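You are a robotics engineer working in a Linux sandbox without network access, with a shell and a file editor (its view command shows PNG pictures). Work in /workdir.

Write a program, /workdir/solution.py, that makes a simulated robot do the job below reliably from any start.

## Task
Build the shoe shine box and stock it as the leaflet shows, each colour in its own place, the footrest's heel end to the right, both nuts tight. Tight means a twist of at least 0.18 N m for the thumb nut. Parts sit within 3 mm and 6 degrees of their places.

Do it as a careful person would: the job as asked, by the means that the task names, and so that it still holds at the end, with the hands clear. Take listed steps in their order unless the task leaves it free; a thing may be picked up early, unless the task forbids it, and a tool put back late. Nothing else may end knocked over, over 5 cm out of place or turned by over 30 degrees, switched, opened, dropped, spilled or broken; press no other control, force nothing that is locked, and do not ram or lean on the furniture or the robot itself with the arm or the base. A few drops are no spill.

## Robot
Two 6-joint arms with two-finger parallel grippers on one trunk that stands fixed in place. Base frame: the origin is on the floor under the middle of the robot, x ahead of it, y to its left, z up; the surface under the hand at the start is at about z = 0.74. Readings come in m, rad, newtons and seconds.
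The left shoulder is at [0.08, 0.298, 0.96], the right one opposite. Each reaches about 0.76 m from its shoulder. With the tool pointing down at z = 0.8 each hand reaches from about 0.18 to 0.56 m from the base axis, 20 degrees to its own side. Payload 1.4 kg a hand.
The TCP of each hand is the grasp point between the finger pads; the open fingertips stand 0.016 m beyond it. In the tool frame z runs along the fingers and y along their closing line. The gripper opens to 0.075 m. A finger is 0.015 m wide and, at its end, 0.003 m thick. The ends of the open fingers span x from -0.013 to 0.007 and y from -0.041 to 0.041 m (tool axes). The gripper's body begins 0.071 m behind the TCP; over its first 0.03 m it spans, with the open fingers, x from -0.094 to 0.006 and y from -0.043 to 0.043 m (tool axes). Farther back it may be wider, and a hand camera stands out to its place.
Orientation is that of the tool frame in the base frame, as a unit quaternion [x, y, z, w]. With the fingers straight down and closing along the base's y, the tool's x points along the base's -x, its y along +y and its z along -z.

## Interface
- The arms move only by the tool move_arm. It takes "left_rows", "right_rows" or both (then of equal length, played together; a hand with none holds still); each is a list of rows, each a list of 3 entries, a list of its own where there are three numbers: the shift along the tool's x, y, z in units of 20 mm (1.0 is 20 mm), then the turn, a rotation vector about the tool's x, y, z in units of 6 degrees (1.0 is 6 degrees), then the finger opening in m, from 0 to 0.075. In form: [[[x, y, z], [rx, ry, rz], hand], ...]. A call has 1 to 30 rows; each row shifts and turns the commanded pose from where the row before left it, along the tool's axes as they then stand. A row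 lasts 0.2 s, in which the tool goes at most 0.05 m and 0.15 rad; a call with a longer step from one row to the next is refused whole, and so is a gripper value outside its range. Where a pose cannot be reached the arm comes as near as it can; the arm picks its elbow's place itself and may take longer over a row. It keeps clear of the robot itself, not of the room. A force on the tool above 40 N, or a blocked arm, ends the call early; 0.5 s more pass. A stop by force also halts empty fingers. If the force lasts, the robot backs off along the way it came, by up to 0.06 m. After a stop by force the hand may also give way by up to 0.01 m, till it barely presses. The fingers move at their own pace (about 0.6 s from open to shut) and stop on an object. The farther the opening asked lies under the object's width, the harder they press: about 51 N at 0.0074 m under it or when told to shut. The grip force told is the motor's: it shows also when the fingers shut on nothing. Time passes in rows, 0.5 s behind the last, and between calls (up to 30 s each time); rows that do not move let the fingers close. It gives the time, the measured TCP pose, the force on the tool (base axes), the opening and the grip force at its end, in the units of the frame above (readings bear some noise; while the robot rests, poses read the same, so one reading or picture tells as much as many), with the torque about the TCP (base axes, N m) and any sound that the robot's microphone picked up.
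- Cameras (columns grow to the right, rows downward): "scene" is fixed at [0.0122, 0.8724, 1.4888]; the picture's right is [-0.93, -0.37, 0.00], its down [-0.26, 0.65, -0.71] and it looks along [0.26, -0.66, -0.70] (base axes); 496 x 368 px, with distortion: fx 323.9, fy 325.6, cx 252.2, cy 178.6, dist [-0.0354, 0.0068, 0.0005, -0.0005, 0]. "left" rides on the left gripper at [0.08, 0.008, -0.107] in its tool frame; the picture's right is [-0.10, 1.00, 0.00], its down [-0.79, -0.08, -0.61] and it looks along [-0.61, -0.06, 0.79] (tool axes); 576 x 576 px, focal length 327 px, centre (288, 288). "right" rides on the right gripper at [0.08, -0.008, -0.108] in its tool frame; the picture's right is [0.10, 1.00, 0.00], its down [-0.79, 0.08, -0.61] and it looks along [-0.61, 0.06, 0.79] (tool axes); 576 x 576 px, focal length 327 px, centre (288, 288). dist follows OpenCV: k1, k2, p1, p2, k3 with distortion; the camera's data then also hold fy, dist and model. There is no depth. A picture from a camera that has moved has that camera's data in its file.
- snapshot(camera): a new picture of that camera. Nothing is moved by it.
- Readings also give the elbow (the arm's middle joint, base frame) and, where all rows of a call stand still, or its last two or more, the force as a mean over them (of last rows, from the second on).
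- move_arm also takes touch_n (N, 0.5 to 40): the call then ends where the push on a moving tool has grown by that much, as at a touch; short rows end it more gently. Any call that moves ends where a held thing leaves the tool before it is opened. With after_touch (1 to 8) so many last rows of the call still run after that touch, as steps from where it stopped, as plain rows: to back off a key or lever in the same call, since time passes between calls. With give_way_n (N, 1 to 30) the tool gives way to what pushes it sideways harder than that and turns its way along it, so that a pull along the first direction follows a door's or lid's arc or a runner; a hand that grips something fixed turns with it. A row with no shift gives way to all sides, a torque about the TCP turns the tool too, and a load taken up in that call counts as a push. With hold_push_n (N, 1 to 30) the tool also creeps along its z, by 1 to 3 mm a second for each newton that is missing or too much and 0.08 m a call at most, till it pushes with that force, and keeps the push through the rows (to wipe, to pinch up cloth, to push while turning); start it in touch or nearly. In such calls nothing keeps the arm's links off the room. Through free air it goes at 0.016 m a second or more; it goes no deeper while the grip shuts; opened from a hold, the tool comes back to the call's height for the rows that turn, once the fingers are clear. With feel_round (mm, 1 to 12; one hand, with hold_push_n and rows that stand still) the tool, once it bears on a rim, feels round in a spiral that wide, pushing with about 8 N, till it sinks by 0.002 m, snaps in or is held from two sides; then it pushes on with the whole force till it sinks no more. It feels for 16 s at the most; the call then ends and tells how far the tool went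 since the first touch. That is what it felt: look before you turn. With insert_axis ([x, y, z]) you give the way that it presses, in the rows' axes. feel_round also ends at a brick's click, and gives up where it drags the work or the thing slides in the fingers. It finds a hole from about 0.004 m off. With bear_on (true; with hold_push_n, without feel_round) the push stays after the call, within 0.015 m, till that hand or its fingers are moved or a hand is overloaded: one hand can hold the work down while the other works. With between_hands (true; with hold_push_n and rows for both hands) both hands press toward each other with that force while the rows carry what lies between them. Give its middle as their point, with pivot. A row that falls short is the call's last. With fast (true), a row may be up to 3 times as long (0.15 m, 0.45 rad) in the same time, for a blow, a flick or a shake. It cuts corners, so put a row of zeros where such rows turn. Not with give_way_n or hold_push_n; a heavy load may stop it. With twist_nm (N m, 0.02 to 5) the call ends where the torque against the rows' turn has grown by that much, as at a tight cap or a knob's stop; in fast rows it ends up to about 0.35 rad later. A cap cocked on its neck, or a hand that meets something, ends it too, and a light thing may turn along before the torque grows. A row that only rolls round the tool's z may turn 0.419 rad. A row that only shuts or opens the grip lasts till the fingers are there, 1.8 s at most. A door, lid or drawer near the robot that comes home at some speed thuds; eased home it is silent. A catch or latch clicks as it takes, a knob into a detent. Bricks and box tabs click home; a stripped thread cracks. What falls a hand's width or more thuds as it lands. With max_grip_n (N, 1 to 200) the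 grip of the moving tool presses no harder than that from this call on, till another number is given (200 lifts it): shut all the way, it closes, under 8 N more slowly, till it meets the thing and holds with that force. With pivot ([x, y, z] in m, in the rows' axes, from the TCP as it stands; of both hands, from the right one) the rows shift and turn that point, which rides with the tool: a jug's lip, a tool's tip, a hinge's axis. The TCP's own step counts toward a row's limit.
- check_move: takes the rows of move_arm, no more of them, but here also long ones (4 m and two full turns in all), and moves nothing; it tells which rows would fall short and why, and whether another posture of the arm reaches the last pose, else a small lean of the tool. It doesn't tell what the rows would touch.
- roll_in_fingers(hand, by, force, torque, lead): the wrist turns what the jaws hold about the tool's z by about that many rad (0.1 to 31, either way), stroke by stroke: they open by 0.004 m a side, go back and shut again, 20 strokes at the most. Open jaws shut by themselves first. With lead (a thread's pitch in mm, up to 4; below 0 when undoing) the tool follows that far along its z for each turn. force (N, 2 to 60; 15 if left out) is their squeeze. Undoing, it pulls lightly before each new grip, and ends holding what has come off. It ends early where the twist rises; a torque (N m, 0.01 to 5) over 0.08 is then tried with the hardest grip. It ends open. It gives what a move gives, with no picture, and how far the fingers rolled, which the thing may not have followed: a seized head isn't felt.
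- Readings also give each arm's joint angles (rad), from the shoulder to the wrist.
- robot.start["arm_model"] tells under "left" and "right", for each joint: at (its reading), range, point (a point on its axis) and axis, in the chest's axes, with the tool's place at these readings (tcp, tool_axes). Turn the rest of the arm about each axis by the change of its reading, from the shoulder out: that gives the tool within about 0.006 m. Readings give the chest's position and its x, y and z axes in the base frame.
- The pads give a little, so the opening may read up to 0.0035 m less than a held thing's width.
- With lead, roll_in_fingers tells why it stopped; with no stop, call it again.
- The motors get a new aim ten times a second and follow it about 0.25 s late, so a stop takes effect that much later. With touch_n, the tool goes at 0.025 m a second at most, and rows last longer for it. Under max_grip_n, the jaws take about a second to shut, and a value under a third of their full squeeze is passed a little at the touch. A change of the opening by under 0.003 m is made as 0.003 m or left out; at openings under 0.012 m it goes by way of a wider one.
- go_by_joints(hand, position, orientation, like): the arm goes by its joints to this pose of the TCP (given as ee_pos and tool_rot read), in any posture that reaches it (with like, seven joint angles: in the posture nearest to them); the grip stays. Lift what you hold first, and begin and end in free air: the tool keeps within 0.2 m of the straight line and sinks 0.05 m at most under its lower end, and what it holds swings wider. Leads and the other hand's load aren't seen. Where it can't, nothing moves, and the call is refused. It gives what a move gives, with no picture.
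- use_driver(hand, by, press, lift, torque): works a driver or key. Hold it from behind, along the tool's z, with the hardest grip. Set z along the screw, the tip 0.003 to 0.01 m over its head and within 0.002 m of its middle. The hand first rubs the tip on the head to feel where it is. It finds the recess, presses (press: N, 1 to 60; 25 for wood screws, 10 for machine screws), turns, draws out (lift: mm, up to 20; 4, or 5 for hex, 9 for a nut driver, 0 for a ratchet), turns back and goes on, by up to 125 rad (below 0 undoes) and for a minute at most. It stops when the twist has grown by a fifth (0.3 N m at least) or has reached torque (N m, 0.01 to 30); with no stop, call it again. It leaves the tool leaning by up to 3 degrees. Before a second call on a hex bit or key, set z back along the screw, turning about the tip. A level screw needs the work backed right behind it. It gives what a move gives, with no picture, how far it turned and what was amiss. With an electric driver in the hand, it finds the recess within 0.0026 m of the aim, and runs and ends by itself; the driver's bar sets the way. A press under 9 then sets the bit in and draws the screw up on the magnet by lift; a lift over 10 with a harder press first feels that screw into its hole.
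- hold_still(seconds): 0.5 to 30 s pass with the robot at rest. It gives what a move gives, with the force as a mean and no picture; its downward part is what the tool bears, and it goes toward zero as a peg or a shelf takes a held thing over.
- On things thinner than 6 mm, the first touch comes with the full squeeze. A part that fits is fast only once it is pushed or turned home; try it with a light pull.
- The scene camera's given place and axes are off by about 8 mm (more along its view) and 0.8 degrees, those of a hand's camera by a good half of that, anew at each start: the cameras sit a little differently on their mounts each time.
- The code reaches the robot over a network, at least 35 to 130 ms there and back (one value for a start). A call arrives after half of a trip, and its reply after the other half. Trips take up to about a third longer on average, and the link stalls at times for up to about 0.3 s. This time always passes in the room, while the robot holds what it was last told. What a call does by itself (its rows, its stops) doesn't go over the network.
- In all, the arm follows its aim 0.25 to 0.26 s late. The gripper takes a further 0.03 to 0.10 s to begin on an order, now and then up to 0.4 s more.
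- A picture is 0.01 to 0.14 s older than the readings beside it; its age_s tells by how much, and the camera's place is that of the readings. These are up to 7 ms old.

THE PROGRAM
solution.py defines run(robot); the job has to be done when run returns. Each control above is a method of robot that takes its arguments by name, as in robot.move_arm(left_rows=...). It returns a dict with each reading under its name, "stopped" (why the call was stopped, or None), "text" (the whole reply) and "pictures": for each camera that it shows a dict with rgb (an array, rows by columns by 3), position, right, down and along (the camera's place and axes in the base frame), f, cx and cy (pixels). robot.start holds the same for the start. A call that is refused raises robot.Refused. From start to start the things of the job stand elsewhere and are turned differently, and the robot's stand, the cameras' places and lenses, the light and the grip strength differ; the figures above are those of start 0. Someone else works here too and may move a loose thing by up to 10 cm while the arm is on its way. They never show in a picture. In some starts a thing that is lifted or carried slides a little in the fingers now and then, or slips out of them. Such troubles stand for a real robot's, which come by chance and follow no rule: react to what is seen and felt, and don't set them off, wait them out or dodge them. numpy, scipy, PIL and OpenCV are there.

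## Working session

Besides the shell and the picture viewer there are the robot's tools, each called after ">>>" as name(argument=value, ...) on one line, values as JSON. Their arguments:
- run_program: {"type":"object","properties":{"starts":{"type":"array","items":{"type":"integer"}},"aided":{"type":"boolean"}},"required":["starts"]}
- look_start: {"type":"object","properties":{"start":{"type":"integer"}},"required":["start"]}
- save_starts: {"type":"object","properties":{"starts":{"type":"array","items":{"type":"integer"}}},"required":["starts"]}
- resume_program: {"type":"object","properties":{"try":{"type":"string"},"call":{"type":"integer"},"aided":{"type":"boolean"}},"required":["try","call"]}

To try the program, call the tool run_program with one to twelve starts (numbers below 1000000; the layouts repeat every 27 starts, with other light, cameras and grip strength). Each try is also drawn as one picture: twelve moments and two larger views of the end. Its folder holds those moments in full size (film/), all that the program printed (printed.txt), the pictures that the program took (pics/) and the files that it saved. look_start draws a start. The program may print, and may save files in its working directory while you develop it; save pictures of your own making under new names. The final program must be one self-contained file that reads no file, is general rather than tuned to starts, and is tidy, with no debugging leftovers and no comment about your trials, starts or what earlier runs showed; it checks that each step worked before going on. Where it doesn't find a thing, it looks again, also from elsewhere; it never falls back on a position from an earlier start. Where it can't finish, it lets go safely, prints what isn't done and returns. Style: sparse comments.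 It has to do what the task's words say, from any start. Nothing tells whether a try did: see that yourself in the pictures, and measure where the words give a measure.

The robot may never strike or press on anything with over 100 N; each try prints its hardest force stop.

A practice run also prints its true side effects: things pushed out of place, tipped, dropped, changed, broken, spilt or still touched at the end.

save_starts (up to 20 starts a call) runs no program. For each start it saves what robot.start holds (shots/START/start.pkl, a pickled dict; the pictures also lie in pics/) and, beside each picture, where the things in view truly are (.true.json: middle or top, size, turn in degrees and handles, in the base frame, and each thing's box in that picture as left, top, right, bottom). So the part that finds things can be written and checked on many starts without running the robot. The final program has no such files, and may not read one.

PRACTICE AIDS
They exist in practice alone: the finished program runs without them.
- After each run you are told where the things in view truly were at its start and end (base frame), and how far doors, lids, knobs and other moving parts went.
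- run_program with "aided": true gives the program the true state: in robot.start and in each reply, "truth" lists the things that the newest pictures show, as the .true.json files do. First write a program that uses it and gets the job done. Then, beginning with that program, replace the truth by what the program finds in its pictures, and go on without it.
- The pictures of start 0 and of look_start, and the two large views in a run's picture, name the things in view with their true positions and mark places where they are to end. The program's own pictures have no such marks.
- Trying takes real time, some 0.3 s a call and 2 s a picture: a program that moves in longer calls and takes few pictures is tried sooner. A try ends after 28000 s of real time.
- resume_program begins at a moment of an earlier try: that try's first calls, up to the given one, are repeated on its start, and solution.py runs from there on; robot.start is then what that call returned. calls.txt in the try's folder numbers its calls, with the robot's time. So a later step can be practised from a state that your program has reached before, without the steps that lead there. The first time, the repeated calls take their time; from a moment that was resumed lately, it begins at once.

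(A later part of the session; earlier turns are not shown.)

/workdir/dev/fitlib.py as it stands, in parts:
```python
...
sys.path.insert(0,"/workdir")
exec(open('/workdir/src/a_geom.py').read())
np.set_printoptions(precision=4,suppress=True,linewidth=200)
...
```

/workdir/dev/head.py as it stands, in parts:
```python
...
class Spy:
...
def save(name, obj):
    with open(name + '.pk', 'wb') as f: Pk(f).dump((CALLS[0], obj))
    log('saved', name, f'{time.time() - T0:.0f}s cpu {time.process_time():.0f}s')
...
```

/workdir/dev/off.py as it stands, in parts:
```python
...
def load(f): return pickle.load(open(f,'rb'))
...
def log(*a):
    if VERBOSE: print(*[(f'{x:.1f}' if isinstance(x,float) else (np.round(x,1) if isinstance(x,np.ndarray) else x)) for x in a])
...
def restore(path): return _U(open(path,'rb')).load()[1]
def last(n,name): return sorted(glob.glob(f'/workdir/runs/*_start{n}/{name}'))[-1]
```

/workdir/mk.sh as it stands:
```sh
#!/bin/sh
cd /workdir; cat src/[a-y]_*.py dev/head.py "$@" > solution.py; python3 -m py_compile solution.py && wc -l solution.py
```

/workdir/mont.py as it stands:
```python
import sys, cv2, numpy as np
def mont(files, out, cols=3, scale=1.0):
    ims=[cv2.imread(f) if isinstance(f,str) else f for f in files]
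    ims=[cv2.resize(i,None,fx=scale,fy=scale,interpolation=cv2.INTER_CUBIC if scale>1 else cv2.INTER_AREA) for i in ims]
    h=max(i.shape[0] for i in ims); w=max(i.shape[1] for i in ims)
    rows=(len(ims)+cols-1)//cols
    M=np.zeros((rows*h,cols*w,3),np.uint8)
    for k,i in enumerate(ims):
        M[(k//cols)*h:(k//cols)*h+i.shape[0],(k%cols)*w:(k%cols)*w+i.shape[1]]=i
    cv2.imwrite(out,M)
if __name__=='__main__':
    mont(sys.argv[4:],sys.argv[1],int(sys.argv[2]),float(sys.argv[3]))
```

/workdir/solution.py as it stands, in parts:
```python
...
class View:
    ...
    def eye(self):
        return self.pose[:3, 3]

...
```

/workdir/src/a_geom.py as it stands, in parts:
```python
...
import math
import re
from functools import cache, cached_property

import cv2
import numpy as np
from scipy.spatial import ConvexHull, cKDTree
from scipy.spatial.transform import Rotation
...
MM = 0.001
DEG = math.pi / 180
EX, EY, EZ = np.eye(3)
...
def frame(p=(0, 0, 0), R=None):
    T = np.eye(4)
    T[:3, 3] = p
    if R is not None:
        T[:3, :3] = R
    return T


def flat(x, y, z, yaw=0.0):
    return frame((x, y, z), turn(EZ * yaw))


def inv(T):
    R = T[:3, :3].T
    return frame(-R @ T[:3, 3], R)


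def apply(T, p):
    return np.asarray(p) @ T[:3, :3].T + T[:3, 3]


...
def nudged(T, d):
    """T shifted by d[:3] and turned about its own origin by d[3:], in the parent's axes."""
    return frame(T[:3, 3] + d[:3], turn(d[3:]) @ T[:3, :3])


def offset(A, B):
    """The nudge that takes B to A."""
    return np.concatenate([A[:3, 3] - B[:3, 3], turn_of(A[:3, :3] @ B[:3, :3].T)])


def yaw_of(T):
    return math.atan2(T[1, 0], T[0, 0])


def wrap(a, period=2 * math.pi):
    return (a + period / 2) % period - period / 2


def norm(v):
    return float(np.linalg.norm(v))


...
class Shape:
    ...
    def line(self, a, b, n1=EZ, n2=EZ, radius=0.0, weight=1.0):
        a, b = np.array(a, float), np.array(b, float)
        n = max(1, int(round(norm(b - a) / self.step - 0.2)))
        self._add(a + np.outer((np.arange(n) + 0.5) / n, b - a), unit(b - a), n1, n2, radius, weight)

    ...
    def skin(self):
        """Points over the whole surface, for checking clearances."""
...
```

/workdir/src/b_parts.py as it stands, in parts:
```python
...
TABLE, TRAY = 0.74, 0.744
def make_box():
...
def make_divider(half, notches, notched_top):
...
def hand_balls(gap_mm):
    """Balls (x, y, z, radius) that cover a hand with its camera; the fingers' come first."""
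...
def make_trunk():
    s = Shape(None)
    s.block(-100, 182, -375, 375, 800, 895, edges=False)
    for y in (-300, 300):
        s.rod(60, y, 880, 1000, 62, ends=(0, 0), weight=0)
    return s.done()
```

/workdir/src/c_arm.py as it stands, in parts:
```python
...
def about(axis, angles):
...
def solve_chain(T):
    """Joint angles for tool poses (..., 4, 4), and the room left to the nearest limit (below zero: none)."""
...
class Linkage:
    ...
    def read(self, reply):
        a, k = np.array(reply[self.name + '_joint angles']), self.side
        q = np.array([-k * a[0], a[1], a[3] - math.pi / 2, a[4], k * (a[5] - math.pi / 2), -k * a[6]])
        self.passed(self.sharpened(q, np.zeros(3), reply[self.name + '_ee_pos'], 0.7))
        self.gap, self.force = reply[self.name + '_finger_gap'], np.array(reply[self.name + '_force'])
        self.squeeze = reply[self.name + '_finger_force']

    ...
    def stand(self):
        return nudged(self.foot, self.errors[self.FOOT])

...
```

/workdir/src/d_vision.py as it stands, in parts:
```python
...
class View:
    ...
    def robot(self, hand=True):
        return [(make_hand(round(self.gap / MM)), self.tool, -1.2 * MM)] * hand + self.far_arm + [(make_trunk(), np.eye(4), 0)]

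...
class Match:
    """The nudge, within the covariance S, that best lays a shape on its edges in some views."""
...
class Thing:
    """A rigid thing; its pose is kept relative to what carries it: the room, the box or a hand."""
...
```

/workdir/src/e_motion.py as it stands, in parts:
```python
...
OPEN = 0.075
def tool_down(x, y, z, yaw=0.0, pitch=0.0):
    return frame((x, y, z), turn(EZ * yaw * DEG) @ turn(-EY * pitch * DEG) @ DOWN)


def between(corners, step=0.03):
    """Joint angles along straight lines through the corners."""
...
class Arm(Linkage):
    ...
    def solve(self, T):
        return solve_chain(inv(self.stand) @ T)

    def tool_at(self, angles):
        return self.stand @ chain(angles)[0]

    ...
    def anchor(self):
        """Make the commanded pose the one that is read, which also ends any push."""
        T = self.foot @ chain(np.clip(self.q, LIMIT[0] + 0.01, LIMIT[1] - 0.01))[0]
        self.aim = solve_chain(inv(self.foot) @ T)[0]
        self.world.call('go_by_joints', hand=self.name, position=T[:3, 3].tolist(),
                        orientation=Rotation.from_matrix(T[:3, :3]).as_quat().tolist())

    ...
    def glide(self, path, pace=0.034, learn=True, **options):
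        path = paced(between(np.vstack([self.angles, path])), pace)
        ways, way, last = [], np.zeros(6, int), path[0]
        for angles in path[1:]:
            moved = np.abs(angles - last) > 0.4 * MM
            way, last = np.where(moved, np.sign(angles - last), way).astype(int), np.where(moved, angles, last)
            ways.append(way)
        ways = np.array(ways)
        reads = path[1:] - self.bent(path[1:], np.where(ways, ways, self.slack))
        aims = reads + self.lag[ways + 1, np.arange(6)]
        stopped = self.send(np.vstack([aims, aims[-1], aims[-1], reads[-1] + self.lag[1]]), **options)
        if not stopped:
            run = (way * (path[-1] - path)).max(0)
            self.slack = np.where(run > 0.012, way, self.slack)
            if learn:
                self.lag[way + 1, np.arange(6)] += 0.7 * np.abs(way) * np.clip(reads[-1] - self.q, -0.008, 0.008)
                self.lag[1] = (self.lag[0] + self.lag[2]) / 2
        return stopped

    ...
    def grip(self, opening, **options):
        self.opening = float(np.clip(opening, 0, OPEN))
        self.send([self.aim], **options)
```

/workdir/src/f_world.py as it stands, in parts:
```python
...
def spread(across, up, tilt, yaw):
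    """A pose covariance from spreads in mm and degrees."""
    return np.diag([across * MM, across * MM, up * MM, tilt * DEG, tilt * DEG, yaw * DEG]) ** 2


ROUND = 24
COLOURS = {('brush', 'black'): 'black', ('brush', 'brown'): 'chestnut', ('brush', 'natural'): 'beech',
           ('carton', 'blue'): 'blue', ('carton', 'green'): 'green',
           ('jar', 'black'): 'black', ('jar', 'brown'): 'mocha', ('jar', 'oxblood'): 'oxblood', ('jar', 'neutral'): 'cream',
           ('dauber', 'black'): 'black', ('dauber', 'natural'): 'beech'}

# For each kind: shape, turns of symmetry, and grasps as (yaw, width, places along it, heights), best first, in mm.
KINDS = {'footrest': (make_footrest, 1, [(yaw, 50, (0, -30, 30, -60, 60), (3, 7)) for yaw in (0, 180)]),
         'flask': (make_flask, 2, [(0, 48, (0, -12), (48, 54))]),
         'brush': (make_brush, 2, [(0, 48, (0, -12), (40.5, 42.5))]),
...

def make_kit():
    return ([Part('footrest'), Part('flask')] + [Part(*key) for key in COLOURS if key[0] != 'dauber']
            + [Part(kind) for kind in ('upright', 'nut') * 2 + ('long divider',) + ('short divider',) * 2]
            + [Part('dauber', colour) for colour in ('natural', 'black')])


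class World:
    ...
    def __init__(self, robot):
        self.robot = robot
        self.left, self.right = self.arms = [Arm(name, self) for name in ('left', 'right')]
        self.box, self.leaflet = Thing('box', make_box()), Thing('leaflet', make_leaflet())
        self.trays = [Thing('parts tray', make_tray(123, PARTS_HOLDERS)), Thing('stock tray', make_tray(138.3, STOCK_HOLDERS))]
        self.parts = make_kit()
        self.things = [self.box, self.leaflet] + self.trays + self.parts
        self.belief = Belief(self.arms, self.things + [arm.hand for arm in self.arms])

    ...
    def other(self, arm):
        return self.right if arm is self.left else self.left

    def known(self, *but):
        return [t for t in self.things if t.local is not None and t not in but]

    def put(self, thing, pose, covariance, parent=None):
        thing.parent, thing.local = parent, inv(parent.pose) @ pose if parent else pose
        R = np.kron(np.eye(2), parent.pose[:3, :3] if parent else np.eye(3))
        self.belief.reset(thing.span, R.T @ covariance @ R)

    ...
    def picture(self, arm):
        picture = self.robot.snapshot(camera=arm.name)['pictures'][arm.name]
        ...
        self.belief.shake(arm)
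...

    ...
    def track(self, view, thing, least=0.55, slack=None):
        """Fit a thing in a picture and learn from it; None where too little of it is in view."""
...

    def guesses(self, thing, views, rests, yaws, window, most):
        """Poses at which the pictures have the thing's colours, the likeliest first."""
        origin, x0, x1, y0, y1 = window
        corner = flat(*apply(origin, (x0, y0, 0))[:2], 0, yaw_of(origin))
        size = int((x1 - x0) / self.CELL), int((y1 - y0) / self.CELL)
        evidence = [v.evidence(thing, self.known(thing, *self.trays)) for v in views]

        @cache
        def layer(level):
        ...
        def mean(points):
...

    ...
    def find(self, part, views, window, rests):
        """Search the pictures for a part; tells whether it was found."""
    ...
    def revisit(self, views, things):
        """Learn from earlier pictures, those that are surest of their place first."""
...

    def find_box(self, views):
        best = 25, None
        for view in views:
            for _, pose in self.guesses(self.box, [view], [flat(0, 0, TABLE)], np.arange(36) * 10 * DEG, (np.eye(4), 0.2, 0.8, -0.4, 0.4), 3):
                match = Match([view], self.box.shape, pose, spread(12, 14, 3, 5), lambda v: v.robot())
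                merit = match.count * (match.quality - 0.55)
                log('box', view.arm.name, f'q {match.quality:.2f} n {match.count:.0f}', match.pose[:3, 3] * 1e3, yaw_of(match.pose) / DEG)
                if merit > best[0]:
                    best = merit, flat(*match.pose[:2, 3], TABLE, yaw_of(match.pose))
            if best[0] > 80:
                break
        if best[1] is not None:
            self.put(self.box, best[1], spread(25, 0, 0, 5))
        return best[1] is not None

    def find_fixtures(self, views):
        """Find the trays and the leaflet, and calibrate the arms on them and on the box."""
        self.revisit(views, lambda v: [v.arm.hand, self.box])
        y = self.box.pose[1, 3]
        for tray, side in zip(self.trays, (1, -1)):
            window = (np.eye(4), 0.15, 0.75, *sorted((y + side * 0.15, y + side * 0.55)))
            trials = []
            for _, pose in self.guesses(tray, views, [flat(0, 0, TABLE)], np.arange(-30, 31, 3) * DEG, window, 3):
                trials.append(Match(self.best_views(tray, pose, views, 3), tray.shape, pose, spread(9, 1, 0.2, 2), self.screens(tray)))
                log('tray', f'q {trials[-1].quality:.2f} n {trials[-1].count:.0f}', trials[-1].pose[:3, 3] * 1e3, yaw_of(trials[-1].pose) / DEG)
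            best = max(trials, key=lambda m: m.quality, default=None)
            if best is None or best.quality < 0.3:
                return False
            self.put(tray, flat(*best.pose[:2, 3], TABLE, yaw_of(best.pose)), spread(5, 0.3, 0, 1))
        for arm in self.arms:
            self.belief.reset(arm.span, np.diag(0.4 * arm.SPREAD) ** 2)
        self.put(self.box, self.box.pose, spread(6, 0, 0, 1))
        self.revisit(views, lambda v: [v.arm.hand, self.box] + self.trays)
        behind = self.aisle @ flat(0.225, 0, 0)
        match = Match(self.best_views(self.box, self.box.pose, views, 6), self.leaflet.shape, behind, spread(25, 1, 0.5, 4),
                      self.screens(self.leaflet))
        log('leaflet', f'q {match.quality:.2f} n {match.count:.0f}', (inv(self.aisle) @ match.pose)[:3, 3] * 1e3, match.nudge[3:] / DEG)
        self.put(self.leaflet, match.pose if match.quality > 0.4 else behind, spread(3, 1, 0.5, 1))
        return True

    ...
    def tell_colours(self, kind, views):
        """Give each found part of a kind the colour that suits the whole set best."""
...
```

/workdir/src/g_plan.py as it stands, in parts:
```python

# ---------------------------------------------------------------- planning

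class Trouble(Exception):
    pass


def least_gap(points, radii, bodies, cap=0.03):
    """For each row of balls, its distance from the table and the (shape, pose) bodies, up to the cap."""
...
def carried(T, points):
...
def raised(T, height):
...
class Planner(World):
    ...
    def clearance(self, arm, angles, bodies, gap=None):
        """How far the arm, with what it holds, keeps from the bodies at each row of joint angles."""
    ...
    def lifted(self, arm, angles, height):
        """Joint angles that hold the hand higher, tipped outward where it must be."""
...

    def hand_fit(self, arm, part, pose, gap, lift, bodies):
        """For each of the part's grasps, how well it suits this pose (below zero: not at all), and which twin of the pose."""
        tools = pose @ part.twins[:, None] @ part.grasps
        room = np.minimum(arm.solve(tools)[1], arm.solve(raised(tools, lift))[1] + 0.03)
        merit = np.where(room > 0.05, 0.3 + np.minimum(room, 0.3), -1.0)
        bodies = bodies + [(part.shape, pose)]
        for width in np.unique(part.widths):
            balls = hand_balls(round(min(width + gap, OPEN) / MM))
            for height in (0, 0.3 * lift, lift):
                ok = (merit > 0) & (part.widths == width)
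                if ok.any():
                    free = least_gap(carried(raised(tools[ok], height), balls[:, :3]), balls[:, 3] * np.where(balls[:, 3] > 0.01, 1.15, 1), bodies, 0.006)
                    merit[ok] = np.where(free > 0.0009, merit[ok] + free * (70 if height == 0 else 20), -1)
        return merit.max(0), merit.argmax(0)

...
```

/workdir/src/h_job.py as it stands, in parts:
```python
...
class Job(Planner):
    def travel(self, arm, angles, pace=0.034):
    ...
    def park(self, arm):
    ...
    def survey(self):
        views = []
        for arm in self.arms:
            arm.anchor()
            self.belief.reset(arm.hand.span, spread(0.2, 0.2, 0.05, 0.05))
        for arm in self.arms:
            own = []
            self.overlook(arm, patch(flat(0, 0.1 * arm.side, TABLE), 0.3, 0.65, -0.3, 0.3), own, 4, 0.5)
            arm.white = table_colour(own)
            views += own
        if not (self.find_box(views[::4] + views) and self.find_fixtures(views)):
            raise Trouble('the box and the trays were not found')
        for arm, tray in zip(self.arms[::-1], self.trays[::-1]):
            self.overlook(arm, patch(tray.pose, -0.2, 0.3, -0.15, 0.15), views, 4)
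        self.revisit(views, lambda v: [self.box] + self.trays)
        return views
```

```bash
cd /workdir; export OMP_NUM_THREADS=1 OPENBLAS_NUM_THREADS=1; python3 - <<'E'
s=open('src/f_world.py').read()
a=s.index("    def find_box(self");b=s.index("    def find_fixtures")
s=s[:a]+'''    def find_box(self, views):
        self.box.local, best = None, (70, None)
        leads = [(score, pose, view) for view in views for score, pose in
                 self.guesses(self.box, [view], [flat(0, 0, TABLE)], np.arange(30) * 6 * DEG, (np.eye(4), 0.2, 0.8, -0.4, 0.4), 1)]
        for _, pose, view in sorted(leads, key=lambda lead: -lead[0]):
            for yaw in (0, math.pi):
                match = Match([view], self.box.shape, pose @ flat(0, 0, 0, yaw), spread(12, 14, 3, 5), lambda v: v.robot())
                merit = match.count * (match.quality - 0.6)
                log('box', view.arm.name, f'q {match.quality:.2f} n {match.count:.0f}', match.pose[:3, 3] * 1e3, yaw_of(match.pose) / DEG)
                if merit > best[0]:
                    best = merit, flat(*match.pose[:2, 3], TABLE, yaw_of(match.pose))
            if best[0] > 170:
                break
        if best[1] is not None:
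            self.put(self.box, best[1], spread(25, 0, 0, 5))
        return best[1] is not None

'''+s[b:]
open('src/f_world.py','w').write(s)
E
cat > tmp/s.py <<'E'
exec(open('/workdir/dev/off.py').read())
import json
for n in range(27):
    T={}
    for f in glob.glob(f'/workdir/shots/{n}/pics/*.true.json'):
        d=json.load(open(f));d=d if isinstance(d,list) else d.get('things',d)
        for t in d: T[t['name'],tuple(t['centre'])]=t
    g=lambda k:[t for t in T.values() if t['name']==k]
    b=g('shine box')[0];f=g('footrest');u=g('long divider')
    s=f"{n} box {b['centre'][0]:.2f} {b['centre'][1]:.2f} {b['yaw']:.0f}"
    for k in('woodwork tray','shine kit tray','footrest','long divider'):
        for t in g(k)[:1]: s+=f" | {k[:4]} {t['centre'][0]:.2f} {t['centre'][1]:.2f} {t['yaw']:.0f}"
    print(s,'| up',*[np.round(t['centre'][:2],2) for t in g('upright')])
E
python3 tmp/s.py
```

```text
0 box 0.36 0.21 -73 | foot 0.30 0.45 16 | long 0.26 0.62 -164 | up [0.31 0.54] [0.39 0.56]
1 box 0.48 0.06 -105 | foot 0.47 0.31 -4 | long 0.48 0.49 176 | up [0.51 0.39] [0.57 0.41]
2 box 0.52 0.12 170 | foot 0.55 0.34 3 | long 0.54 0.52 -177 | up [0.57 0.42] [0.66 0.43]
3 box 0.51 -0.09 -95 | foot 0.51 0.18 -2 | long 0.52 0.36 178 | up [0.56 0.28] [0.63 0.26]
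4 box 0.57 0.05 -86 | foot 0.51 0.30 -1 | long 0.51 0.47 179 | up [0.54 0.38] [0.62 0.38]
5 box 0.48 -0.02 -81 | foot 0.41 0.24 11 | long 0.38 0.42 -169 | up [0.43 0.33] [0.51 0.34]
6 box 0.47 -0.01 -78 | foot 0.37 0.24 13 | long 0.33 0.41 -167 | up [0.38 0.33] [0.47 0.35]
7 box 0.51 -0.01 -90 | foot 0.49 0.25 0 | long 0.52 0.44 176 | up [0.54 0.34] [0.62 0.34]
8 box 0.48 0.00 -8 | foot 0.56 0.23 -8 | long 0.58 0.41 172 | up [0.6  0.31] [0.68 0.3 ]
9 box 0.47 0.04 -168 | foot 0.43 0.28 17 | long 0.38 0.45 -163 | up [0.43 0.37] [0.51 0.4 ]
10 box 0.42 0.00 -3 | foot 0.48 0.27 -10 | long 0.51 0.44 170 | up [0.52 0.34] [0.6  0.33]
11 box 0.47 0.19 -78 | foot 0.38 0.43 17 | long 0.33 0.60 -163 | up [0.38 0.52] [0.46 0.54]
12 box 0.45 -0.11 -100 | foot 0.47 0.14 -15 | long 0.52 0.31 165 | up [0.52 0.21] [0.6  0.19]
13 box 0.46 -0.01 -91 | foot 0.36 0.24 9 | long 0.33 0.41 -171 | up [0.38 0.32] [0.46 0.34]
14 box 0.59 -0.07 -96 | foot 0.55 0.21 2 | long 0.55 0.40 -176 | up [0.59 0.3 ] [0.67 0.31]
15 box 0.48 -0.01 166 | foot 0.52 0.25 -2 | long 0.52 0.43 178 | up [0.55 0.33] [0.64 0.33]
16 box 0.50 0.02 -94 | foot 0.48 0.28 0 | long 0.48 0.45 -180 | up [0.51 0.36] [0.59 0.36]
17 box 0.47 0.05 -84 | foot 0.41 0.32 11 | long 0.37 0.49 -169 | up [0.42 0.4 ] [0.5  0.42]
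18 box 0.42 0.03 -175 | foot 0.42 0.23 -5 | long 0.44 0.41 175 | up [0.46 0.31] [0.59 0.38]
19 box 0.42 -0.09 24 | foot 0.44 0.18 -7 | long 0.47 0.36 173 | up [0.45 0.26] [0.57 0.25]
20 box 0.56 0.10 -72 | foot 0.47 0.36 11 | long 0.44 0.53 -169 | up [0.49 0.44] [0.57 0.46]
21 box 0.47 -0.03 1 | foot 0.50 0.23 -15 | long 0.55 0.40 165 | up [0.55 0.3 ] [0.63 0.28]
22 box 0.40 0.02 25 | foot 0.35 0.26 9 | long 0.33 0.43 -171 | up [0.34 0.36] [0.45 0.35]
23 box 0.51 -0.14 -105 | foot 0.51 0.13 -11 | long 0.54 0.30 169 | up [0.55 0.2 ] [0.64 0.18]
24 box 0.50 0.12 -85 | foot 0.46 0.40 14 | long 0.36 0.55 -167 | up [0.41 0.46] [0.5  0.48]
25 box 0.48 -0.15 20 | foot 0.56 0.13 -17 | long 0.59 0.27 162 | up [0.59 0.17] [0.67 0.14]
26 box 0.47 -0.14 80 | foot 0.52 0.13 -5 | long 0.54 0.31 175 | up [0.56 0.21] [0.64 0.2 ]
```

```bash
cd /workdir; export OMP_NUM_THREADS=1 OPENBLAS_NUM_THREADS=1; head -12 runs/010_start25/calls.txt | cut -c1-150; tail -3 runs/010_start25/calls.txt | cut -c1-150; tail -2 runs/010_start25/log.txt; cat dev/x2.py; cat > tmp/s.py <<'E'
exec(open('/workdir/dev/off.py').read())
for z in (.78,.81,.85,.89,.92):
  row=[]
  for yaw,pitch in ((0,0),(60,0),(90,0),(110,0),(0,14),(0,28),(0,42),(0,56)):
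    r=np.arange(.1,.8,.005);T=np.array([tool_down(x,0,z-.96,yaw,pitch) for x in r]);ok=solve_chain(T)[1]>.05
    row.append(f'{r[ok].min():.2f}-{r[ok].max():.3f}' if ok.any() else '-')
  print(z,row)
E
python3 tmp/s.py
```

```text
1 0.9 s go_by_joints
2 1.6 s go_by_joints
3 4.0 s move_arm
4 7.3 s move_arm
5 7.3 s snapshot
6 10.7 s move_arm
7 10.8 s snapshot
8 16.6 s move_arm
9 16.7 s snapshot
10 19.7 s move_arm
11 19.8 s snapshot
12 23.7 s move_arm
37 84.8 s snapshot
38 89.1 s move_arm
39 89.1 s snapshot
[39] track left parts tray q 0.80 n 78 s 4 [ 0.6  0.5  0.1  1.4 -0.7 -2.2]
[39] saved survey 77s cpu 11s
def run(robot):
    job = Job(Spy(robot)); rec = []
    for arm in job.arms: arm.anchor()
    for arm in job.arms:
        job.park(job.other(arm))
        q = arm.solve(tool_down(.44, arm.side * .08, .93, -60 * arm.side, 12))[0]
        job.travel(arm, q); arm.anchor(); base = arm.aim.copy()
        def note(tag):
            r = job.robot.last; rec.append((arm.name, tag, arm.aim - base, arm.q - base, np.array(r[arm.name + '_joint angles']), np.array(r[arm.name + '_ee_pos']), np.array(r[arm.name + '_force']), r['clock']))
        ramp = list(range(0, 40, 2)) + list(range(40, -40, -2)) + list(range(-40, 1, 2))
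        for k in ramp: arm.send([base + k * MM]); note('ramp')
        for k in (20, 0, -20, 0, 40, 0, -40, 0):
            arm.send([base + k * MM]); note('step')
            for i in range(2): job.call('hold_still', seconds=.5); note('wait')
    pickle.dump(rec, open('rec.pkl', 'wb'))
0.78 ['0.10-0.480', '0.10-0.500', '0.10-0.520', '0.11-0.535', '0.11-0.535', '0.18-0.595', '0.25-0.655', '0.30-0.700']
0.81 ['0.10-0.475', '0.10-0.495', '0.10-0.515', '0.10-0.530', '0.10-0.535', '0.15-0.595', '0.23-0.650', '0.30-0.700']
0.85 ['0.10-0.465', '0.10-0.485', '0.10-0.505', '0.10-0.520', '0.10-0.525', '0.10-0.585', '0.13-0.645', '0.28-0.695']
0.89 ['0.10-0.450', '0.10-0.470', '0.10-0.495', '0.10-0.510', '0.10-0.510', '0.10-0.575', '0.11-0.635', '0.18-0.690']
0.92 ['0.10-0.430', '0.10-0.450', '0.10-0.475', '0.10-0.490', '0.10-0.500', '0.10-0.560', '0.10-0.625', '0.16-0.685']
```

```bash
cd /workdir; export OMP_NUM_THREADS=1 OPENBLAS_NUM_THREADS=1; python3 - <<'E'
s=open('src/f_world.py').read()
a=s.index("# For each kind: shape");b=s.index("def make_kit")
s=s[:a]+'''

def along(yaw, width, places, heights, y=0):
    """Grasps (x, y, z, yaw, width, cost) along a line of a part, the best first; in mm and degrees."""
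    return [(x, y, z, yaw, width, 0.1 * (i + j) + 0.002 * width) for i, x in enumerate(places) for j, z in enumerate(heights)]


def both_ways(holds):
    return holds + [(-x, -y, z, yaw + 180, width, cost) for x, y, z, yaw, width, cost in holds]


# For each kind: its shape, its turns of symmetry and its grasps.
KINDS = {'box': (make_box, 1, both_ways(along(0, 66, (0, 50, -50, 100, -100), (29,), -62.5) + along(0, 9, (0, 75, -75, 100, -100), (29,), 92.5)
                                        + along(90, 9, (58,), (29,), 135.5) + along(90, 9, (58,), (29,), -135.5))),
         'footrest': (make_footrest, 1, both_ways(along(0, 50, (0, -30, 30, -60, 60), (3, 7)))),
         'flask': (make_flask, 2, along(0, 48, (0, -12), (48, 54))),
         'brush': (make_brush, 2, along(0, 48, (0, -12), (40.5, 42.5))),
         'carton': (make_carton, 2, along(0, 48, (0, -12), (48, 54))),
         'jar': (make_jar, ROUND, along(0, 40, (0,), (39, 41))),
         'upright': (make_upright, 2, along(90, 16, (0,), (96, 86, 102)) + along(0, 50, (0,), (96, 86, 102))),
         'nut': (make_nut, ROUND, along(0, 25, (0,), (9.5, 11))),
         'long divider': (lambda: make_divider(134.5, (-44.5, 44.5), True), 2, along(0, 5, (0, -20, -70), (18, 22))),
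         'short divider': (lambda: make_divider(61.5, (0,), False), 2, along(0, 5, (15, -28, -34), (21, 24))),
         'dauber': (make_dauber, ROUND, along(0, 24, (0,), (64.5, 66)))}


class Part(Thing):
    def __init__(self, kind, colour=None):
        make, self.folds, holds = KINDS[kind]
        super().__init__(f'{colour} {kind}' if colour else kind, make(), COLOURS.get((kind, colour)))
        self.kind, self.seat = kind, None
        self.twins = np.array([flat(0, 0, 0, 2 * math.pi * k / self.folds) for k in range(self.folds)])
        rows = [(flat(0, 0, z * MM, yaw * DEG) @ tool_down(x * MM, y * MM, 0, 0, tilt) @ frame(-8 * MM * EZ), width * MM,
                 cost + 0.5 * (tilt / 40) ** 2 + 0.003 * abs(tilt))
                for x, y, z, yaw, width, cost in holds for tilt in range(-14, 57, 7)]
        self.grasps, self.widths, self.costs = (np.array(column) for column in zip(*rows))


'''+s[b:]
s=s.replace("('dauber', 'natural'): 'beech'}\n\n\n\ndef","('dauber', 'natural'): 'beech'}\n\n\ndef")
s=s.replace("self.box, self.leaflet = Thing('box', make_box()), Thing","self.box, self.leaflet = Part('box'), Thing")
s=s.replace("""    def guesses(self, thing""","""    def floor_plan(self, *but):
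        \"\"\"A function that tells how far points of the table top are from its front edge and from all that stands on it.\"\"\"
        free = np.ones((400, 250), np.uint8)
        front = apply(self.aisle, [(x, y, 0.1) for x in (-0.19, -2) for y in (-2, 2)])
        for hull in [front] + [apply(t.pose, h) for t in self.known(*but) for h in t.shape.hulls]:
            if hull[:, 2].max() > TRAY + 0.003:
                cv2.fillConvexPoly(free, cv2.convexHull(np.rint((hull[:, :2] + (0, 0.8)) / 0.004).astype(np.int32)), 0)
        gaps = cv2.distanceTransform(free, cv2.DIST_L2, 5) * 0.004
        return lambda p: gaps[tuple(np.clip(np.rint((p[..., k] + at) / 0.004).astype(int), 0, n - 1) for k, at, n in ((1, 0.8, 400), (0, 0, 250)))]

    def guesses(self, thing""")
open('src/f_world.py','w').write(s)

s=open('src/e_motion.py').read()
s=s.replace("+= 0.7 * np.abs(way)","+= 0.2 * np.abs(way)")
open('src/e_motion.py','w').write(s)

s=open('src/g_plan.py').read()
a=s.index("    def hand_fit(")
s=s[:a]+'''    def hand_fit(self, arm, part, pose, gap, lift):
        """For each of the part's grasps, how well it suits this pose (below zero: not at all), and with which twin."""
        tools = pose @ part.twins[:, None] @ part.grasps
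        room = np.minimum(arm.solve(tools)[1], arm.solve(raised(tools, lift))[1] + 0.03)
        merit = np.where(room > 0.05, 0.3 + np.minimum(room, 0.3), -1.0)
        bodies = [(t.shape, t.pose) for t in self.known(part)] + [(make_trunk(), np.eye(4)), (part.shape, pose)]
        for width in np.unique(part.widths):
            balls = hand_balls(round(min(width + gap, OPEN) / MM))
            radii = balls[:, 3] * np.where(balls[:, 3] > 0.01, 1.15, 1)
            for height in (0, 0.3 * lift, lift):
                ok = (merit > 0) & (part.widths == width)
                if ok.any():
                    free = least_gap(carried(raised(tools[ok], height), balls[:, :3]), radii, bodies, 0.006)
                    merit[ok] = np.where(free > 0.0009, merit[ok] + free * (70 if height == 0 else 20), -1)
        return merit.max(0), merit.argmax(0)

    def leg(self, arm, part, start, end, fits):
        """The best way for one arm to take the part from one pose to another."""
        def fit(pose, gap):
            key = arm.name, pose.tobytes(), gap
            if key not in fits:
                fits[key] = self.hand_fit(arm, part, pose, gap, 0.035)
            return fits[key]

        pick, here = fit(start, PICK_GAP)
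        if pick.max() < 0:
            return Leg(-9, arm)
        place, there = fit(end, FREE_GAP)
        merit = np.where(np.minimum(pick, place) > 0, pick + place - part.costs, -9)
        k = merit.argmax()
        return Leg(merit[k], arm, part.twins[here[k]] @ part.grasps[k], part.widths[k], part.twins[there[k]] @ inv(part.twins[here[k]]))

    def box_berth(self):
        """The pose, facing the robot, in which both arms reach the box best."""
        gaps, rim = self.floor_plan(self.box, *self.parts), self.box.shape.skin
        poses = self.aisle @ np.array([flat(x, y, 0, yaw * DEG) for x in np.arange(-0.1, 0.1, 0.005)
                                       for y in np.arange(-0.04, 0.041, 0.01) for yaw in range(-114, -65, 4)])
        poses = np.concatenate([poses, [self.box.pose]])
        cost = 60 * np.maximum(0.016 - gaps(carried(poses, rim)).min(1), 0) + np.abs(wrap(
            np.arctan2(poses[:, 1, 0], poses[:, 0, 0]) + math.pi / 2)) ** 2
        for arm in self.arms:
            own, far, front = np.moveaxis(carried(poses, np.array([(-0.153, 0, 0), (0.14, -0.03, 0), (0.12, -0.063, 0)]) * (arm.side, 1, 1)), 1, 0)
            own, far = (np.linalg.norm((p - arm.stand[:3, 3])[:, :2], axis=1) for p in (own, far))
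            cost += 150 * np.maximum(own - 0.4, 0) ** 2 + 10 * np.maximum(far - 0.5, 0) ** 2 + 100 * np.maximum(0.32 - front[:, 0], 0) ** 2
        cost[-1] -= 0.2
        return poses[cost.argmin()]

    def box_path(self, goal, gaps):
        """Poses through which the box slides to the goal, and how far they keep from other things."""
        rng, rim = np.random.default_rng(0), self.box.shape.skin[:200]
        a = np.r_[self.box.pose[:2, 3], yaw_of(self.box.pose)]
        b = np.r_[goal[:2, 3], a[2] + wrap(yaw_of(goal) - a[2])]
        best = -np.inf, None, None
        for trial in range(400):
            spot = apply(self.aisle, rng.normal(size=3) * (0.03, 0.02, 0))[:2]
            vias = [np.r_[spot, a[2] + k * (b[2] - a[2])] for k in np.sort(rng.choice([0, 0.1, 0.25, 0.75, 0.9, 1], trial % 3, False))]
            way = between(np.array([a] + vias + [b]) * (1, 1, 0.16), 0.008)
            poses = np.tile(flat(0, 0, TABLE), (len(way), 1, 1))
            poses[:, :2, 3], poses[:, :3, :3] = way[:, :2], about(2, way[:, 2] / 0.16)
            free = gaps(carried(poses, rim)).min(1)
            least = (free + np.maximum(0.015 - free[0] - 0.002 * np.arange(len(free)), 0)).min()
            merit = min(least, 0.016) + 0.1 * np.minimum(free, 0.03).mean() - 0.0001 * len(way)
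            best = max(best, (merit, poses, least), key=lambda row: row[0])
        return best[1:]

    def box_grip(self, path):
        """The arm and grasp that take the box farthest along the path, and how far."""
        options = []
        for arm in self.arms:
            fit = self.hand_fit(arm, self.box, path[0], PICK_GAP, 0.035)[0] - self.box.costs
            room = arm.solve(path[:, None] @ self.box.grasps)[1]
            lasts = np.cumprod(room > 0.08, axis=0).sum(0)
            options += [(lasts[k] / len(path) + 0.2 * fit[k], arm, k, lasts[k]) for k in np.flatnonzero((fit > 0) & (lasts > 1))]
        best = 0, None, None, 0
        for merit, arm, k, lasts in sorted(options, key=lambda o: -o[0])[:40]:
            if merit > best[0]:
                angles = arm.solve(path[:lasts] @ self.box.grasps[k])[0]
                bodies = [(t.shape, t.pose) for t in self.known(self.box)] + [(make_trunk(), np.eye(4))]
                free = np.cumprod(self.clearance(arm, angles, bodies, self.box.widths[k]) > 0.008).sum()
                best = max(best, (merit - (lasts - free) / len(path), arm, k, free), key=lambda o: o[0])
        if best[3] < 2:
            raise Trouble('the box cannot be reached')
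        return best[1:]
'''
s=s.replace('''class Trouble(Exception):
    pass
''','''PICK_GAP, FREE_GAP = 0.012, 0.006
Leg = namedtuple('Leg', 'merit arm grasp width twin', defaults=(None,) * 3)


class Trouble(Exception):
    pass
''').replace("# ---------------------------------------------------------------- planning\n\n","# ---------------------------------------------------------------- planning\n\n")
open('src/g_plan.py','w').write(s)
s=open('src/a_geom.py').read()
s=s.replace("import re\n","import re\nfrom collections import namedtuple\n").replace("ConvexHull, cKDTree","ConvexHull")
open('src/a_geom.py','w').write(s)

s=open('src/h_job.py').read()
s=s.replace("""        self.revisit(views, lambda v: [self.box] + self.trays)
        return views
""","""        self.revisit(views, lambda v: [self.box] + self.trays)
        for part in self.parts:
            self.find(part, views, (self.aisle, -0.19, 0.42, -0.65, 0.65), [flat(0, 0, TRAY + (0.008 if part.kind == 'footrest' else 0.001))])
        for kind in ('brush', 'jar'):
            self.tell_colours(kind, views)
        self.surveyed = True
        return views

    def slide(self, arm, *poses, pace=0.02):
        stopped = arm.glide(arm.line(*poses), pace)
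        if stopped:
            raise Trouble(f'the {arm.name} arm was stopped: {stopped}')

    def rise(self, arm, height):
        goal = self.lifted(arm, arm.angles, height)
        self.slide(arm, arm.tool_at(goal), pace=0.025)

    def grasp(self, arm, part, grasp, width):
        \"\"\"Look at the part from just above, go down around it and shut the fingers.\"\"\"
        self.park(self.other(arm))
        tool = part.pose @ grasp
        hover = max(0.04, apply(part.pose, part.shape.skin)[:, 2].max() - tool[2, 3] + 0.03)
        arm.opening = min(OPEN, width + PICK_GAP)
        self.travel(arm, self.lifted(arm, arm.solve(tool)[0], hover))
        view = self.picture(arm)
        for tray in self.trays:
            self.track(view, tray)
        if not self.track(view, part, 0.45, spread(8, 1, 1, 0 if part.folds == ROUND else 6)):
            raise Trouble(f'the {part.name} is not where it was')
        tool = part.pose @ grasp
        self.slide(arm, raised(tool, 0.6 * hover), tool)
        log('at grasp', part.name, offset(arm.pose, tool) * 1e3)
        arm.grip(0)
        log('gripped', arm.gap * 1e3, arm.squeeze, offset(arm.pose, tool) * 1e3)

    def move_box(self):
        goal = self.box_berth()
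        for _ in range(6):
            d = offset(goal, self.box.pose)
            log('box off', d * 1e3)
            if norm(d[:3]) < 0.008 and abs(d[5]) < 4 * DEG:
                return
            path, free = self.box_path(goal, self.floor_plan(self.box))
            arm, k, count = self.box_grip(path)
            log('path', len(path), free * 1e3, arm.name, k // 11, k % 11, count)
            self.grasp(arm, self.box, self.box.grasps[k], self.box.widths[k])
            hold = inv(self.box.pose) @ arm.pose
            arm.glide(arm.solve(path[1:count] @ hold)[0], 0.016, learn=False)
            aim = end = path[count - 1] @ hold
            for _ in range(3):
                d = offset(end, arm.pose) * (1, 1, 0, 0, 0, 1)
                log('dragged', offset(end, arm.pose) * 1e3, arm.force)
                if norm(d[:3]) < 0.004 and abs(d[5]) < 1.5 * DEG:
                    break
                aim = nudged(aim, d)
                arm.glide(arm.line(aim), 0.016, learn=False)
            arm.anchor()
            pose = arm.pose @ inv(hold)
            arm.grip(self.box.widths[k] + PICK_GAP)
            self.put(self.box, flat(*pose[:2, 3], TABLE, yaw_of(pose)), spread(6, 0, 0, 3))
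            self.rise(arm, 0.07)
            view = self.picture(arm)
            self.track(view, self.box, slack=spread(15, 0, 0, 8))
""")
open('src/h_job.py','w').write(s)
E
cat > dev/x3.py <<'E'
def run(robot):
    job = Job(Spy(robot))
    try:
        views = job.survey()
        log('missing', [p.name for p in job.parts if p.local is None])
        save('survey', (job, views, {}))
        job.move_box()
        save('box', job)
    except Trouble as e: print(e)
E
cat > tmp/s.py <<'E'
exec(open('/workdir/dev/off.py').read())
VERBOSE=False
for n in map(int,sys.argv[1:]):
    job,views,truth=restore(last(n,'survey.pk'))
    b=Part('box');job.box.__class__=Part;job.box.__dict__.update({k:v for k,v in b.__dict__.items() if k not in('local','parent')})
    for p,(a,k,c,T) in zip(job.parts,load(f'/workdir/tmp/lab{n}.pkl')[1]): p.local=T
    t0=time.time();g=job.box_berth();print(n,g[:2,3],yaw_of(g)/DEG,(inv(job.aisle)@g)[:2,3],[norm((apply(g,(-.153*a.side,0,0))-a.stand[:3,3])[:2]) for a in job.arms])
    path,free=job.box_path(g,job.floor_plan(job.box));print(len(path),free,time.time()-t0)
    arm,k,c=job.box_grip(path);print(arm.name,k//11,k%11,c,time.time()-t0)
E
python3 tmp/s.py 0 7 25 26; ./mk.sh dev/x3.py
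```

```text
0 [0.35 0.19] -96.23145065266517 [-0.   -0.02] [0.30679928104288956, 0.4396154234615532]
11 0.01600000075995922 0.5175261497497559
left 5 2 11 0.5851626396179199
7 [0.39 0.  ] -91.829485090504 [-0.07 -0.02] [0.35553343837004825, 0.3624366484284678]
16 0.01600000075995922 0.3847794532775879
left 10 4 16 0.42334914207458496
25 [ 0.43 -0.12] -94.18527006347158 [-0.05  0.01] [0.463975676379483, 0.36170336174558304]
41 0.01600000075995922 0.5013408660888672
right 10 5 41 0.5578279495239258
26 [ 0.43 -0.09] -90.1377524343648 [-0.07  0.02] [0.43435756362278927, 0.3814785811674939]
63 0.01600000075995922 0.5491876602172852
right 0 4 59 0.6273665428161621
1758 solution.py
```

>>> run_program(starts=[25,26,14], aided=true)

```text
start 25: the program ran to its end; ended at 145 s after 52 calls; force stops 0; side effects: none; picture: runs/012_start25/film.png
truly, at the start (base frame, m): shine box middle [0.48, -0.15, 0.76], turned 20.0 degrees; long divider middle [0.592, 0.269, 0.761], turned 162.0 degrees; short divider middle [0.507, 0.249, 0.761], turned -108.0 degrees; upright middle [0.592, 0.169, 0.814], turned -108.0 degrees; short divider middle [0.65, 0.203, 0.761], turned -108.0 degrees; upright middle [0.673, 0.144, 0.814], turned -108.0 degrees; footrest middle [0.556, 0.129, 0.767], turned -17.0 degrees; cream jar middle [0.317, -0.498, 0.767], turned -145.0 degrees; cream jar middle [0.353, -0.362, 0.767], turned -120.0 degrees; cream jar middle [0.298, -0.565, 0.767], turned -95.0 degrees; cream jar middle [0.257, -0.443, 0.767], turned -170.0 degrees; dauber middle [0.248, -0.495, 0.785], turned 75.0 degrees; dauber middle [0.291, -0.378, 0.783], turned 85.0 degrees; shine brush middle [0.412, -0.487, 0.768], turned -15.0 degrees; shine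 brush middle [0.389, -0.572, 0.768], turned -15.0 degrees; shine brush middle [0.456, -0.406, 0.768], turned 151.0 degrees
truly, at the end (base frame, m): shine box middle [0.451, -0.121, 0.76], turned -86.0 degrees; long divider middle [0.592, 0.269, 0.761], turned 162.0 degrees; short divider middle [0.507, 0.249, 0.761], turned -108.0 degrees; upright middle [0.592, 0.169, 0.814], turned -108.0 degrees; short divider middle [0.65, 0.203, 0.761], turned -108.0 degrees; upright middle [0.673, 0.144, 0.814], turned -108.0 degrees; footrest middle [0.556, 0.129, 0.767], turned -17.0 degrees; cream jar middle [0.257, -0.443, 0.767], turned -170.0 degrees; dauber middle [0.291, -0.378, 0.783], turned 85.0 degrees; shine brush middle [0.412, -0.487, 0.768], turned -15.0 degrees; shine brush middle [0.389, -0.572, 0.768], turned -15.0 degrees; shine brush middle [0.456, -0.406, 0.768], turned 151.0 degrees; lace box middle [0.517, -0.515, 0.776], turned -15.0 degrees; wipes box middle [0.661, -0.525, 0.772], turned -145.0 degrees; cleaner flask middle [0.494, -0.6, 0.785], turned -15.0 degrees; thumb nut middle [0.516, 0.193, 0.75], turned 72.0 degrees

start 26: the program ran to its end; ended at 178 s after 63 calls; force stops 0; side effects: none; picture: runs/012_start26/film.png
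truly, at the start (base frame, m): shine box middle [0.47, -0.138, 0.76], turned 80.0 degrees; long divider middle [0.536, 0.306, 0.761], turned 175.0 degrees; short divider middle [0.458, 0.267, 0.761], turned -95.0 degrees; upright middle [0.559, 0.209, 0.814], turned -95.0 degrees; short divider middle [0.608, 0.255, 0.761], turned -95.0 degrees; upright middle [0.643, 0.202, 0.814], turned -95.0 degrees; footrest middle [0.523, 0.132, 0.767], turned -5.0 degrees; cream jar middle [0.384, -0.492, 0.767], turned -136.0 degrees; cream jar middle [0.398, -0.353, 0.767], turned -111.0 degrees; cream jar middle [0.376, -0.562, 0.767], turned -86.0 degrees; cream jar middle [0.391, -0.423, 0.767], turned -61.0 degrees; dauber middle [0.315, -0.5, 0.785], turned 84.0 degrees; dauber middle [0.326, -0.401, 0.785], turned 84.0 degrees; shine brush middle [0.476, -0.467, 0.768], turned -6.0 degrees; shine brush middle [0.467, -0.554, 0.768], turned -6.0 degrees; shine brush middle [0.485, -0.379, 0.768], turned -6.0 degrees
truly, at the end (base frame, m): shine box middle [0.425, -0.09, 0.76], turned -94.0 degrees; long divider middle [0.536, 0.306, 0.761], turned 175.0 degrees; short divider middle [0.458, 0.267, 0.761], turned -95.0 degrees; upright middle [0.559, 0.209, 0.814], turned -95.0 degrees; short divider middle [0.608, 0.255, 0.761], turned -95.0 degrees; upright middle [0.643, 0.202, 0.814], turned -95.0 degrees; footrest middle [0.523, 0.132, 0.767], turned -5.0 degrees; cream jar middle [0.384, -0.492, 0.767], turned -136.0 degrees; cream jar middle [0.398, -0.353, 0.767], turned -111.0 degrees; cream jar middle [0.376, -0.562, 0.767], turned -86.0 degrees; cream jar middle [0.391, -0.423, 0.767], turned -61.0 degrees; dauber middle [0.315, -0.5, 0.785], turned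 84.0 degrees; dauber middle [0.326, -0.401, 0.785], turned 84.0 degrees; shine brush middle [0.476, -0.467, 0.768], turned -6.0 degrees; shine brush middle [0.467, -0.554, 0.768], turned -6.0 degrees; shine brush middle [0.485, -0.379, 0.768], turned -6.0 degrees

start 14: the program ran to its end; ended at 169 s after 71 calls; force stops 0; side effects: none; picture: runs/012_start14/film.png
truly, at the start (base frame, m): shine box middle [0.595, -0.071, 0.76], turned -96.0 degrees; long divider middle [0.55, 0.397, 0.761], turned -176.0 degrees; short divider middle [0.478, 0.348, 0.761], turned -86.0 degrees; upright middle [0.586, 0.304, 0.814], turned -86.0 degrees; short divider middle [0.628, 0.357, 0.761], turned -86.0 degrees; upright middle [0.671, 0.31, 0.814], turned -86.0 degrees; footrest middle [0.547, 0.21, 0.767], turned 2.0 degrees; cream jar middle [0.444, -0.425, 0.767], turned -133.0 degrees; cream jar middle [0.452, -0.285, 0.767], turned -108.0 degrees; cream jar middle [0.44, -0.495, 0.767], turned -83.0 degrees; cream jar middle [0.448, -0.355, 0.767], turned -58.0 degrees; dauber middle [0.376, -0.436, 0.785], turned 87.0 degrees; dauber middle [0.382, -0.336, 0.785], turned 87.0 degrees; shine brush middle [0.535, -0.395, 0.768], turned -3.0 degrees; shine brush middle [0.53, -0.483, 0.768], turned -3.0 degrees; shine brush middle [0.54, -0.307, 0.768], turned -3.0 degrees
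truly, at the end (base frame, m): shine box middle [0.477, -0.016, 0.76], turned -91.0 degrees; long divider middle [0.55, 0.397, 0.761], turned -176.0 degrees; short divider middle [0.478, 0.348, 0.761], turned -86.0 degrees; upright middle [0.586, 0.304, 0.814], turned -86.0 degrees; short divider middle [0.628, 0.357, 0.761], turned -86.0 degrees; upright middle [0.671, 0.31, 0.814], turned -86.0 degrees; footrest middle [0.547, 0.21, 0.767], turned 2.0 degrees; cream jar middle [0.444, -0.425, 0.767], turned -133.0 degrees; cream jar middle [0.452, -0.285, 0.767], turned -108.0 degrees; cream jar middle [0.448, -0.355, 0.767], turned -58.0 degrees; dauber middle [0.376, -0.436, 0.785], turned 87.0 degrees; dauber middle [0.382, -0.336, 0.785], turned 87.0 degrees; shine brush middle [0.535, -0.395, 0.768], turned -3.0 degrees; shine brush middle [0.54, -0.307, 0.768], turned -3.0 degrees; lace box middle [0.644, -0.401, 0.776], turned -3.0 degrees; wipes box middle [0.801, -0.361, 0.772], turned -159.0 degrees
```

```bash
cd /workdir; for n in 25 26 14; do cat runs/012_start$n/printed.txt | head -5; sed -n '/missing/,$p' runs/012_start$n/log.txt | grep -v tray | cut -c1-150; done
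```

```text
[39] missing []
[39] saved survey 122s cpu 34s
[39] box off [  -31.     30.6     0.      0.      0.  -1850.7]
[39] path 39 16.0 right 10 5 39
[42] track right box q 0.90 n 181 s 11 [-1.  -0.6  0.3 -0.5 -0.1  0.2]
[43] at grasp box [ 0.7  0.4  0.2 -2.7  5.4 -1.3]
[44] gripped 8.8 53.2 [ 0.2  0.6  0.1 -3.   5.6  1.4]
[46] dragged [-13.2   2.6   2.7  11.8  36.7 -77.9] [ 2.3 -1.6 -2.9]
[47] dragged [-4.8  0.3  3.6  9.7 49.3  8.7] [6.1 0.3 0.3]
[48] dragged [ 0.4 -0.3  3.4  8.7 50.7 13.8] [ 4.7  0.1 -4.4]
[52] track right box q 0.93 n 203 s 0 [ 0.8 -0.4 -0.1 -1.2  0.4  8.1]
[52] box off [-2.4  0.3  0.   0.   0.  -4. ]
[52] saved box 171s cpu 35s
[38] missing []
[38] saved survey 126s cpu 33s
[38] box off [  -48.8    41.7     0.     -0.     -0.  -3066.6]
[38] path 64 16.0 right 0 5 58
[41] track right box q 0.97 n 394 s 0 [ 0.3  1.  -0.6 -2.4  2.7 -1.6]
[42] at grasp box [ 0.3 -1.3  1.4 -0.1 -4.6  0.2]
[43] gripped 69.0 55.2 [-0.1 -1.8  1.4 -0.8 -2.2 -0.5]
[45] dragged [ -4.3   9.6   4.6  33.    7.7 -29.2] [0.9 0.3 0. ]
[46] dragged [ 0.7  2.3  4.3 38.8  7.5  5.9] [ 0.3 -1.7  0.4]
[50] track right box q 0.92 n 413 s 14 [ 0.8 -8.  -0.8 -3.5  6.2 65.8]
[50] box off [ -36.4   21.7    0.     0.     0.  -345.8]
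[50] path 12 16.0 left 10 4 12
[53] track left box q 0.91 n 189 s 0 [ 1.9  1.   0.1 -0.   7.   9.2]
[54] at grasp box [-0.3  0.9  1.6  1.8 -1.7  1.1]
[55] gripped 8.8 55.4 [-0.4  0.5  1.5  1.7 -2.  -0.1]
[56] dragged [-21.3   9.4   1.3  29.5  88.5 -55.1] [ 6.1 -4.1 -1.5]
[57] dragged [ -3.5  -3.3   1.5  19.5 105.1 -13.3] [ 4.2 -3.4 -1.6]
[58] dragged [-0.6 -4.3  1.6 12.9 97.  -6.9] [ 3.8 -2.4 -2.4]
[63] track left box q 0.92 n 207 s 2 [-0.5  0.5 -0.8  2.2  1.6  8.3]
[63] box off [ -4.4  -3.8   0.    0.    0.  -23.3]
[63] saved box 208s cpu 36s
[38] missing []
[38] saved survey 120s cpu 31s
[38] box off [-126.8   56.6    0.     0.     0.   101.7]
[38] path 17 15.0 right 11 6 17
[41] track right box q 0.85 n 207 s 0 [-1.1  2.6 -0.3  2.   2.9  3.3]
[42] at grasp box [ 0.  -1.1  0.9  1.3 -0.4 -5. ]
[43] gripped 8.8 60.4 [ 0.1 -1.3  0.8  0.  -0.6 -2.7]
[44] dragged [-24.8  23.4  -1.2  11.9  86.  156.4] [ 5.5 -2.4 -3.7]
[45] dragged [-0.1 -2.5 -1.7 11.2 81.8  9.5] [ 7.4 -0.5 -4.1]
[49] track right box q 0.88 n 200 s 1 [  2.7  -2.2   0.3  -0.4  -0.2 -18.4]
[49] box off [-9.4 -2.2  0.   0.   0.  45. ]
[49] path 6 16.0 right 11 3 6
[51] track right box q 0.87 n 217 s 12 [-2.  -0.  -0.9 -2.   0.5  2.5]
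[52] at grasp box [-1.3  0.4  1.7 -1.4 -1.6  2.2]
[53] gripped 8.8 59.6 [-0.7 -0.2  1.6 -1.  -3.   1.5]
[54] dragged [-5.3 -0.2  0.7 -6.2 17.4 19.6] [ 2.9  1.4 -2.3]
[55] dragged [ -4.6  -0.7   0.5 -10.8  34.1  15.3] [ 3.   1.6 -1.6]
[56] dragged [ -3.4  -0.1   0.8 -12.7  46.2  13.2] [-0.5  0.3 -2. ]
[60] track right box q 0.89 n 251 s 3 [-0.5 -0.8 -0.8 -0.8  2.1 -4.9]
[60] box off [-9.9 -1.3  0.   0.   0.  26.6]
[60] path 7 16.0 right 11 3 7
[62] track right box q 0.87 n 225 s 5 [-0.8 -0.4 -0.6 -1.5  0.4  1.7]
[63] at grasp box [-0.5  0.9  0.3  0.8 -2.1  2. ]
[64] gripped 8.8 60.3 [-0.7  0.5  0.1 -0.5 -1.7  3.4]
[65] dragged [-6.6  1.1  0.9 -5.  21.8 12.1] [-3.2 -2.2  1.2]
[66] dragged [-6.3  0.8  0.7 -6.9 41.4  9.6] [-0.7  1.1  0.3]
[67] dragged [-2.6  2.   0.8 -6.3 58.5 16.3] [ 0.6 -1.1 -3.2]
[71] track right box q 0.89 n 243 s 0 [-1.3  0.  -0.1  0.   0.7 -5. ]
[71] box off [-7.9  0.5  0.   0.   0.  23.8]
[71] saved box 198s cpu 33s
```

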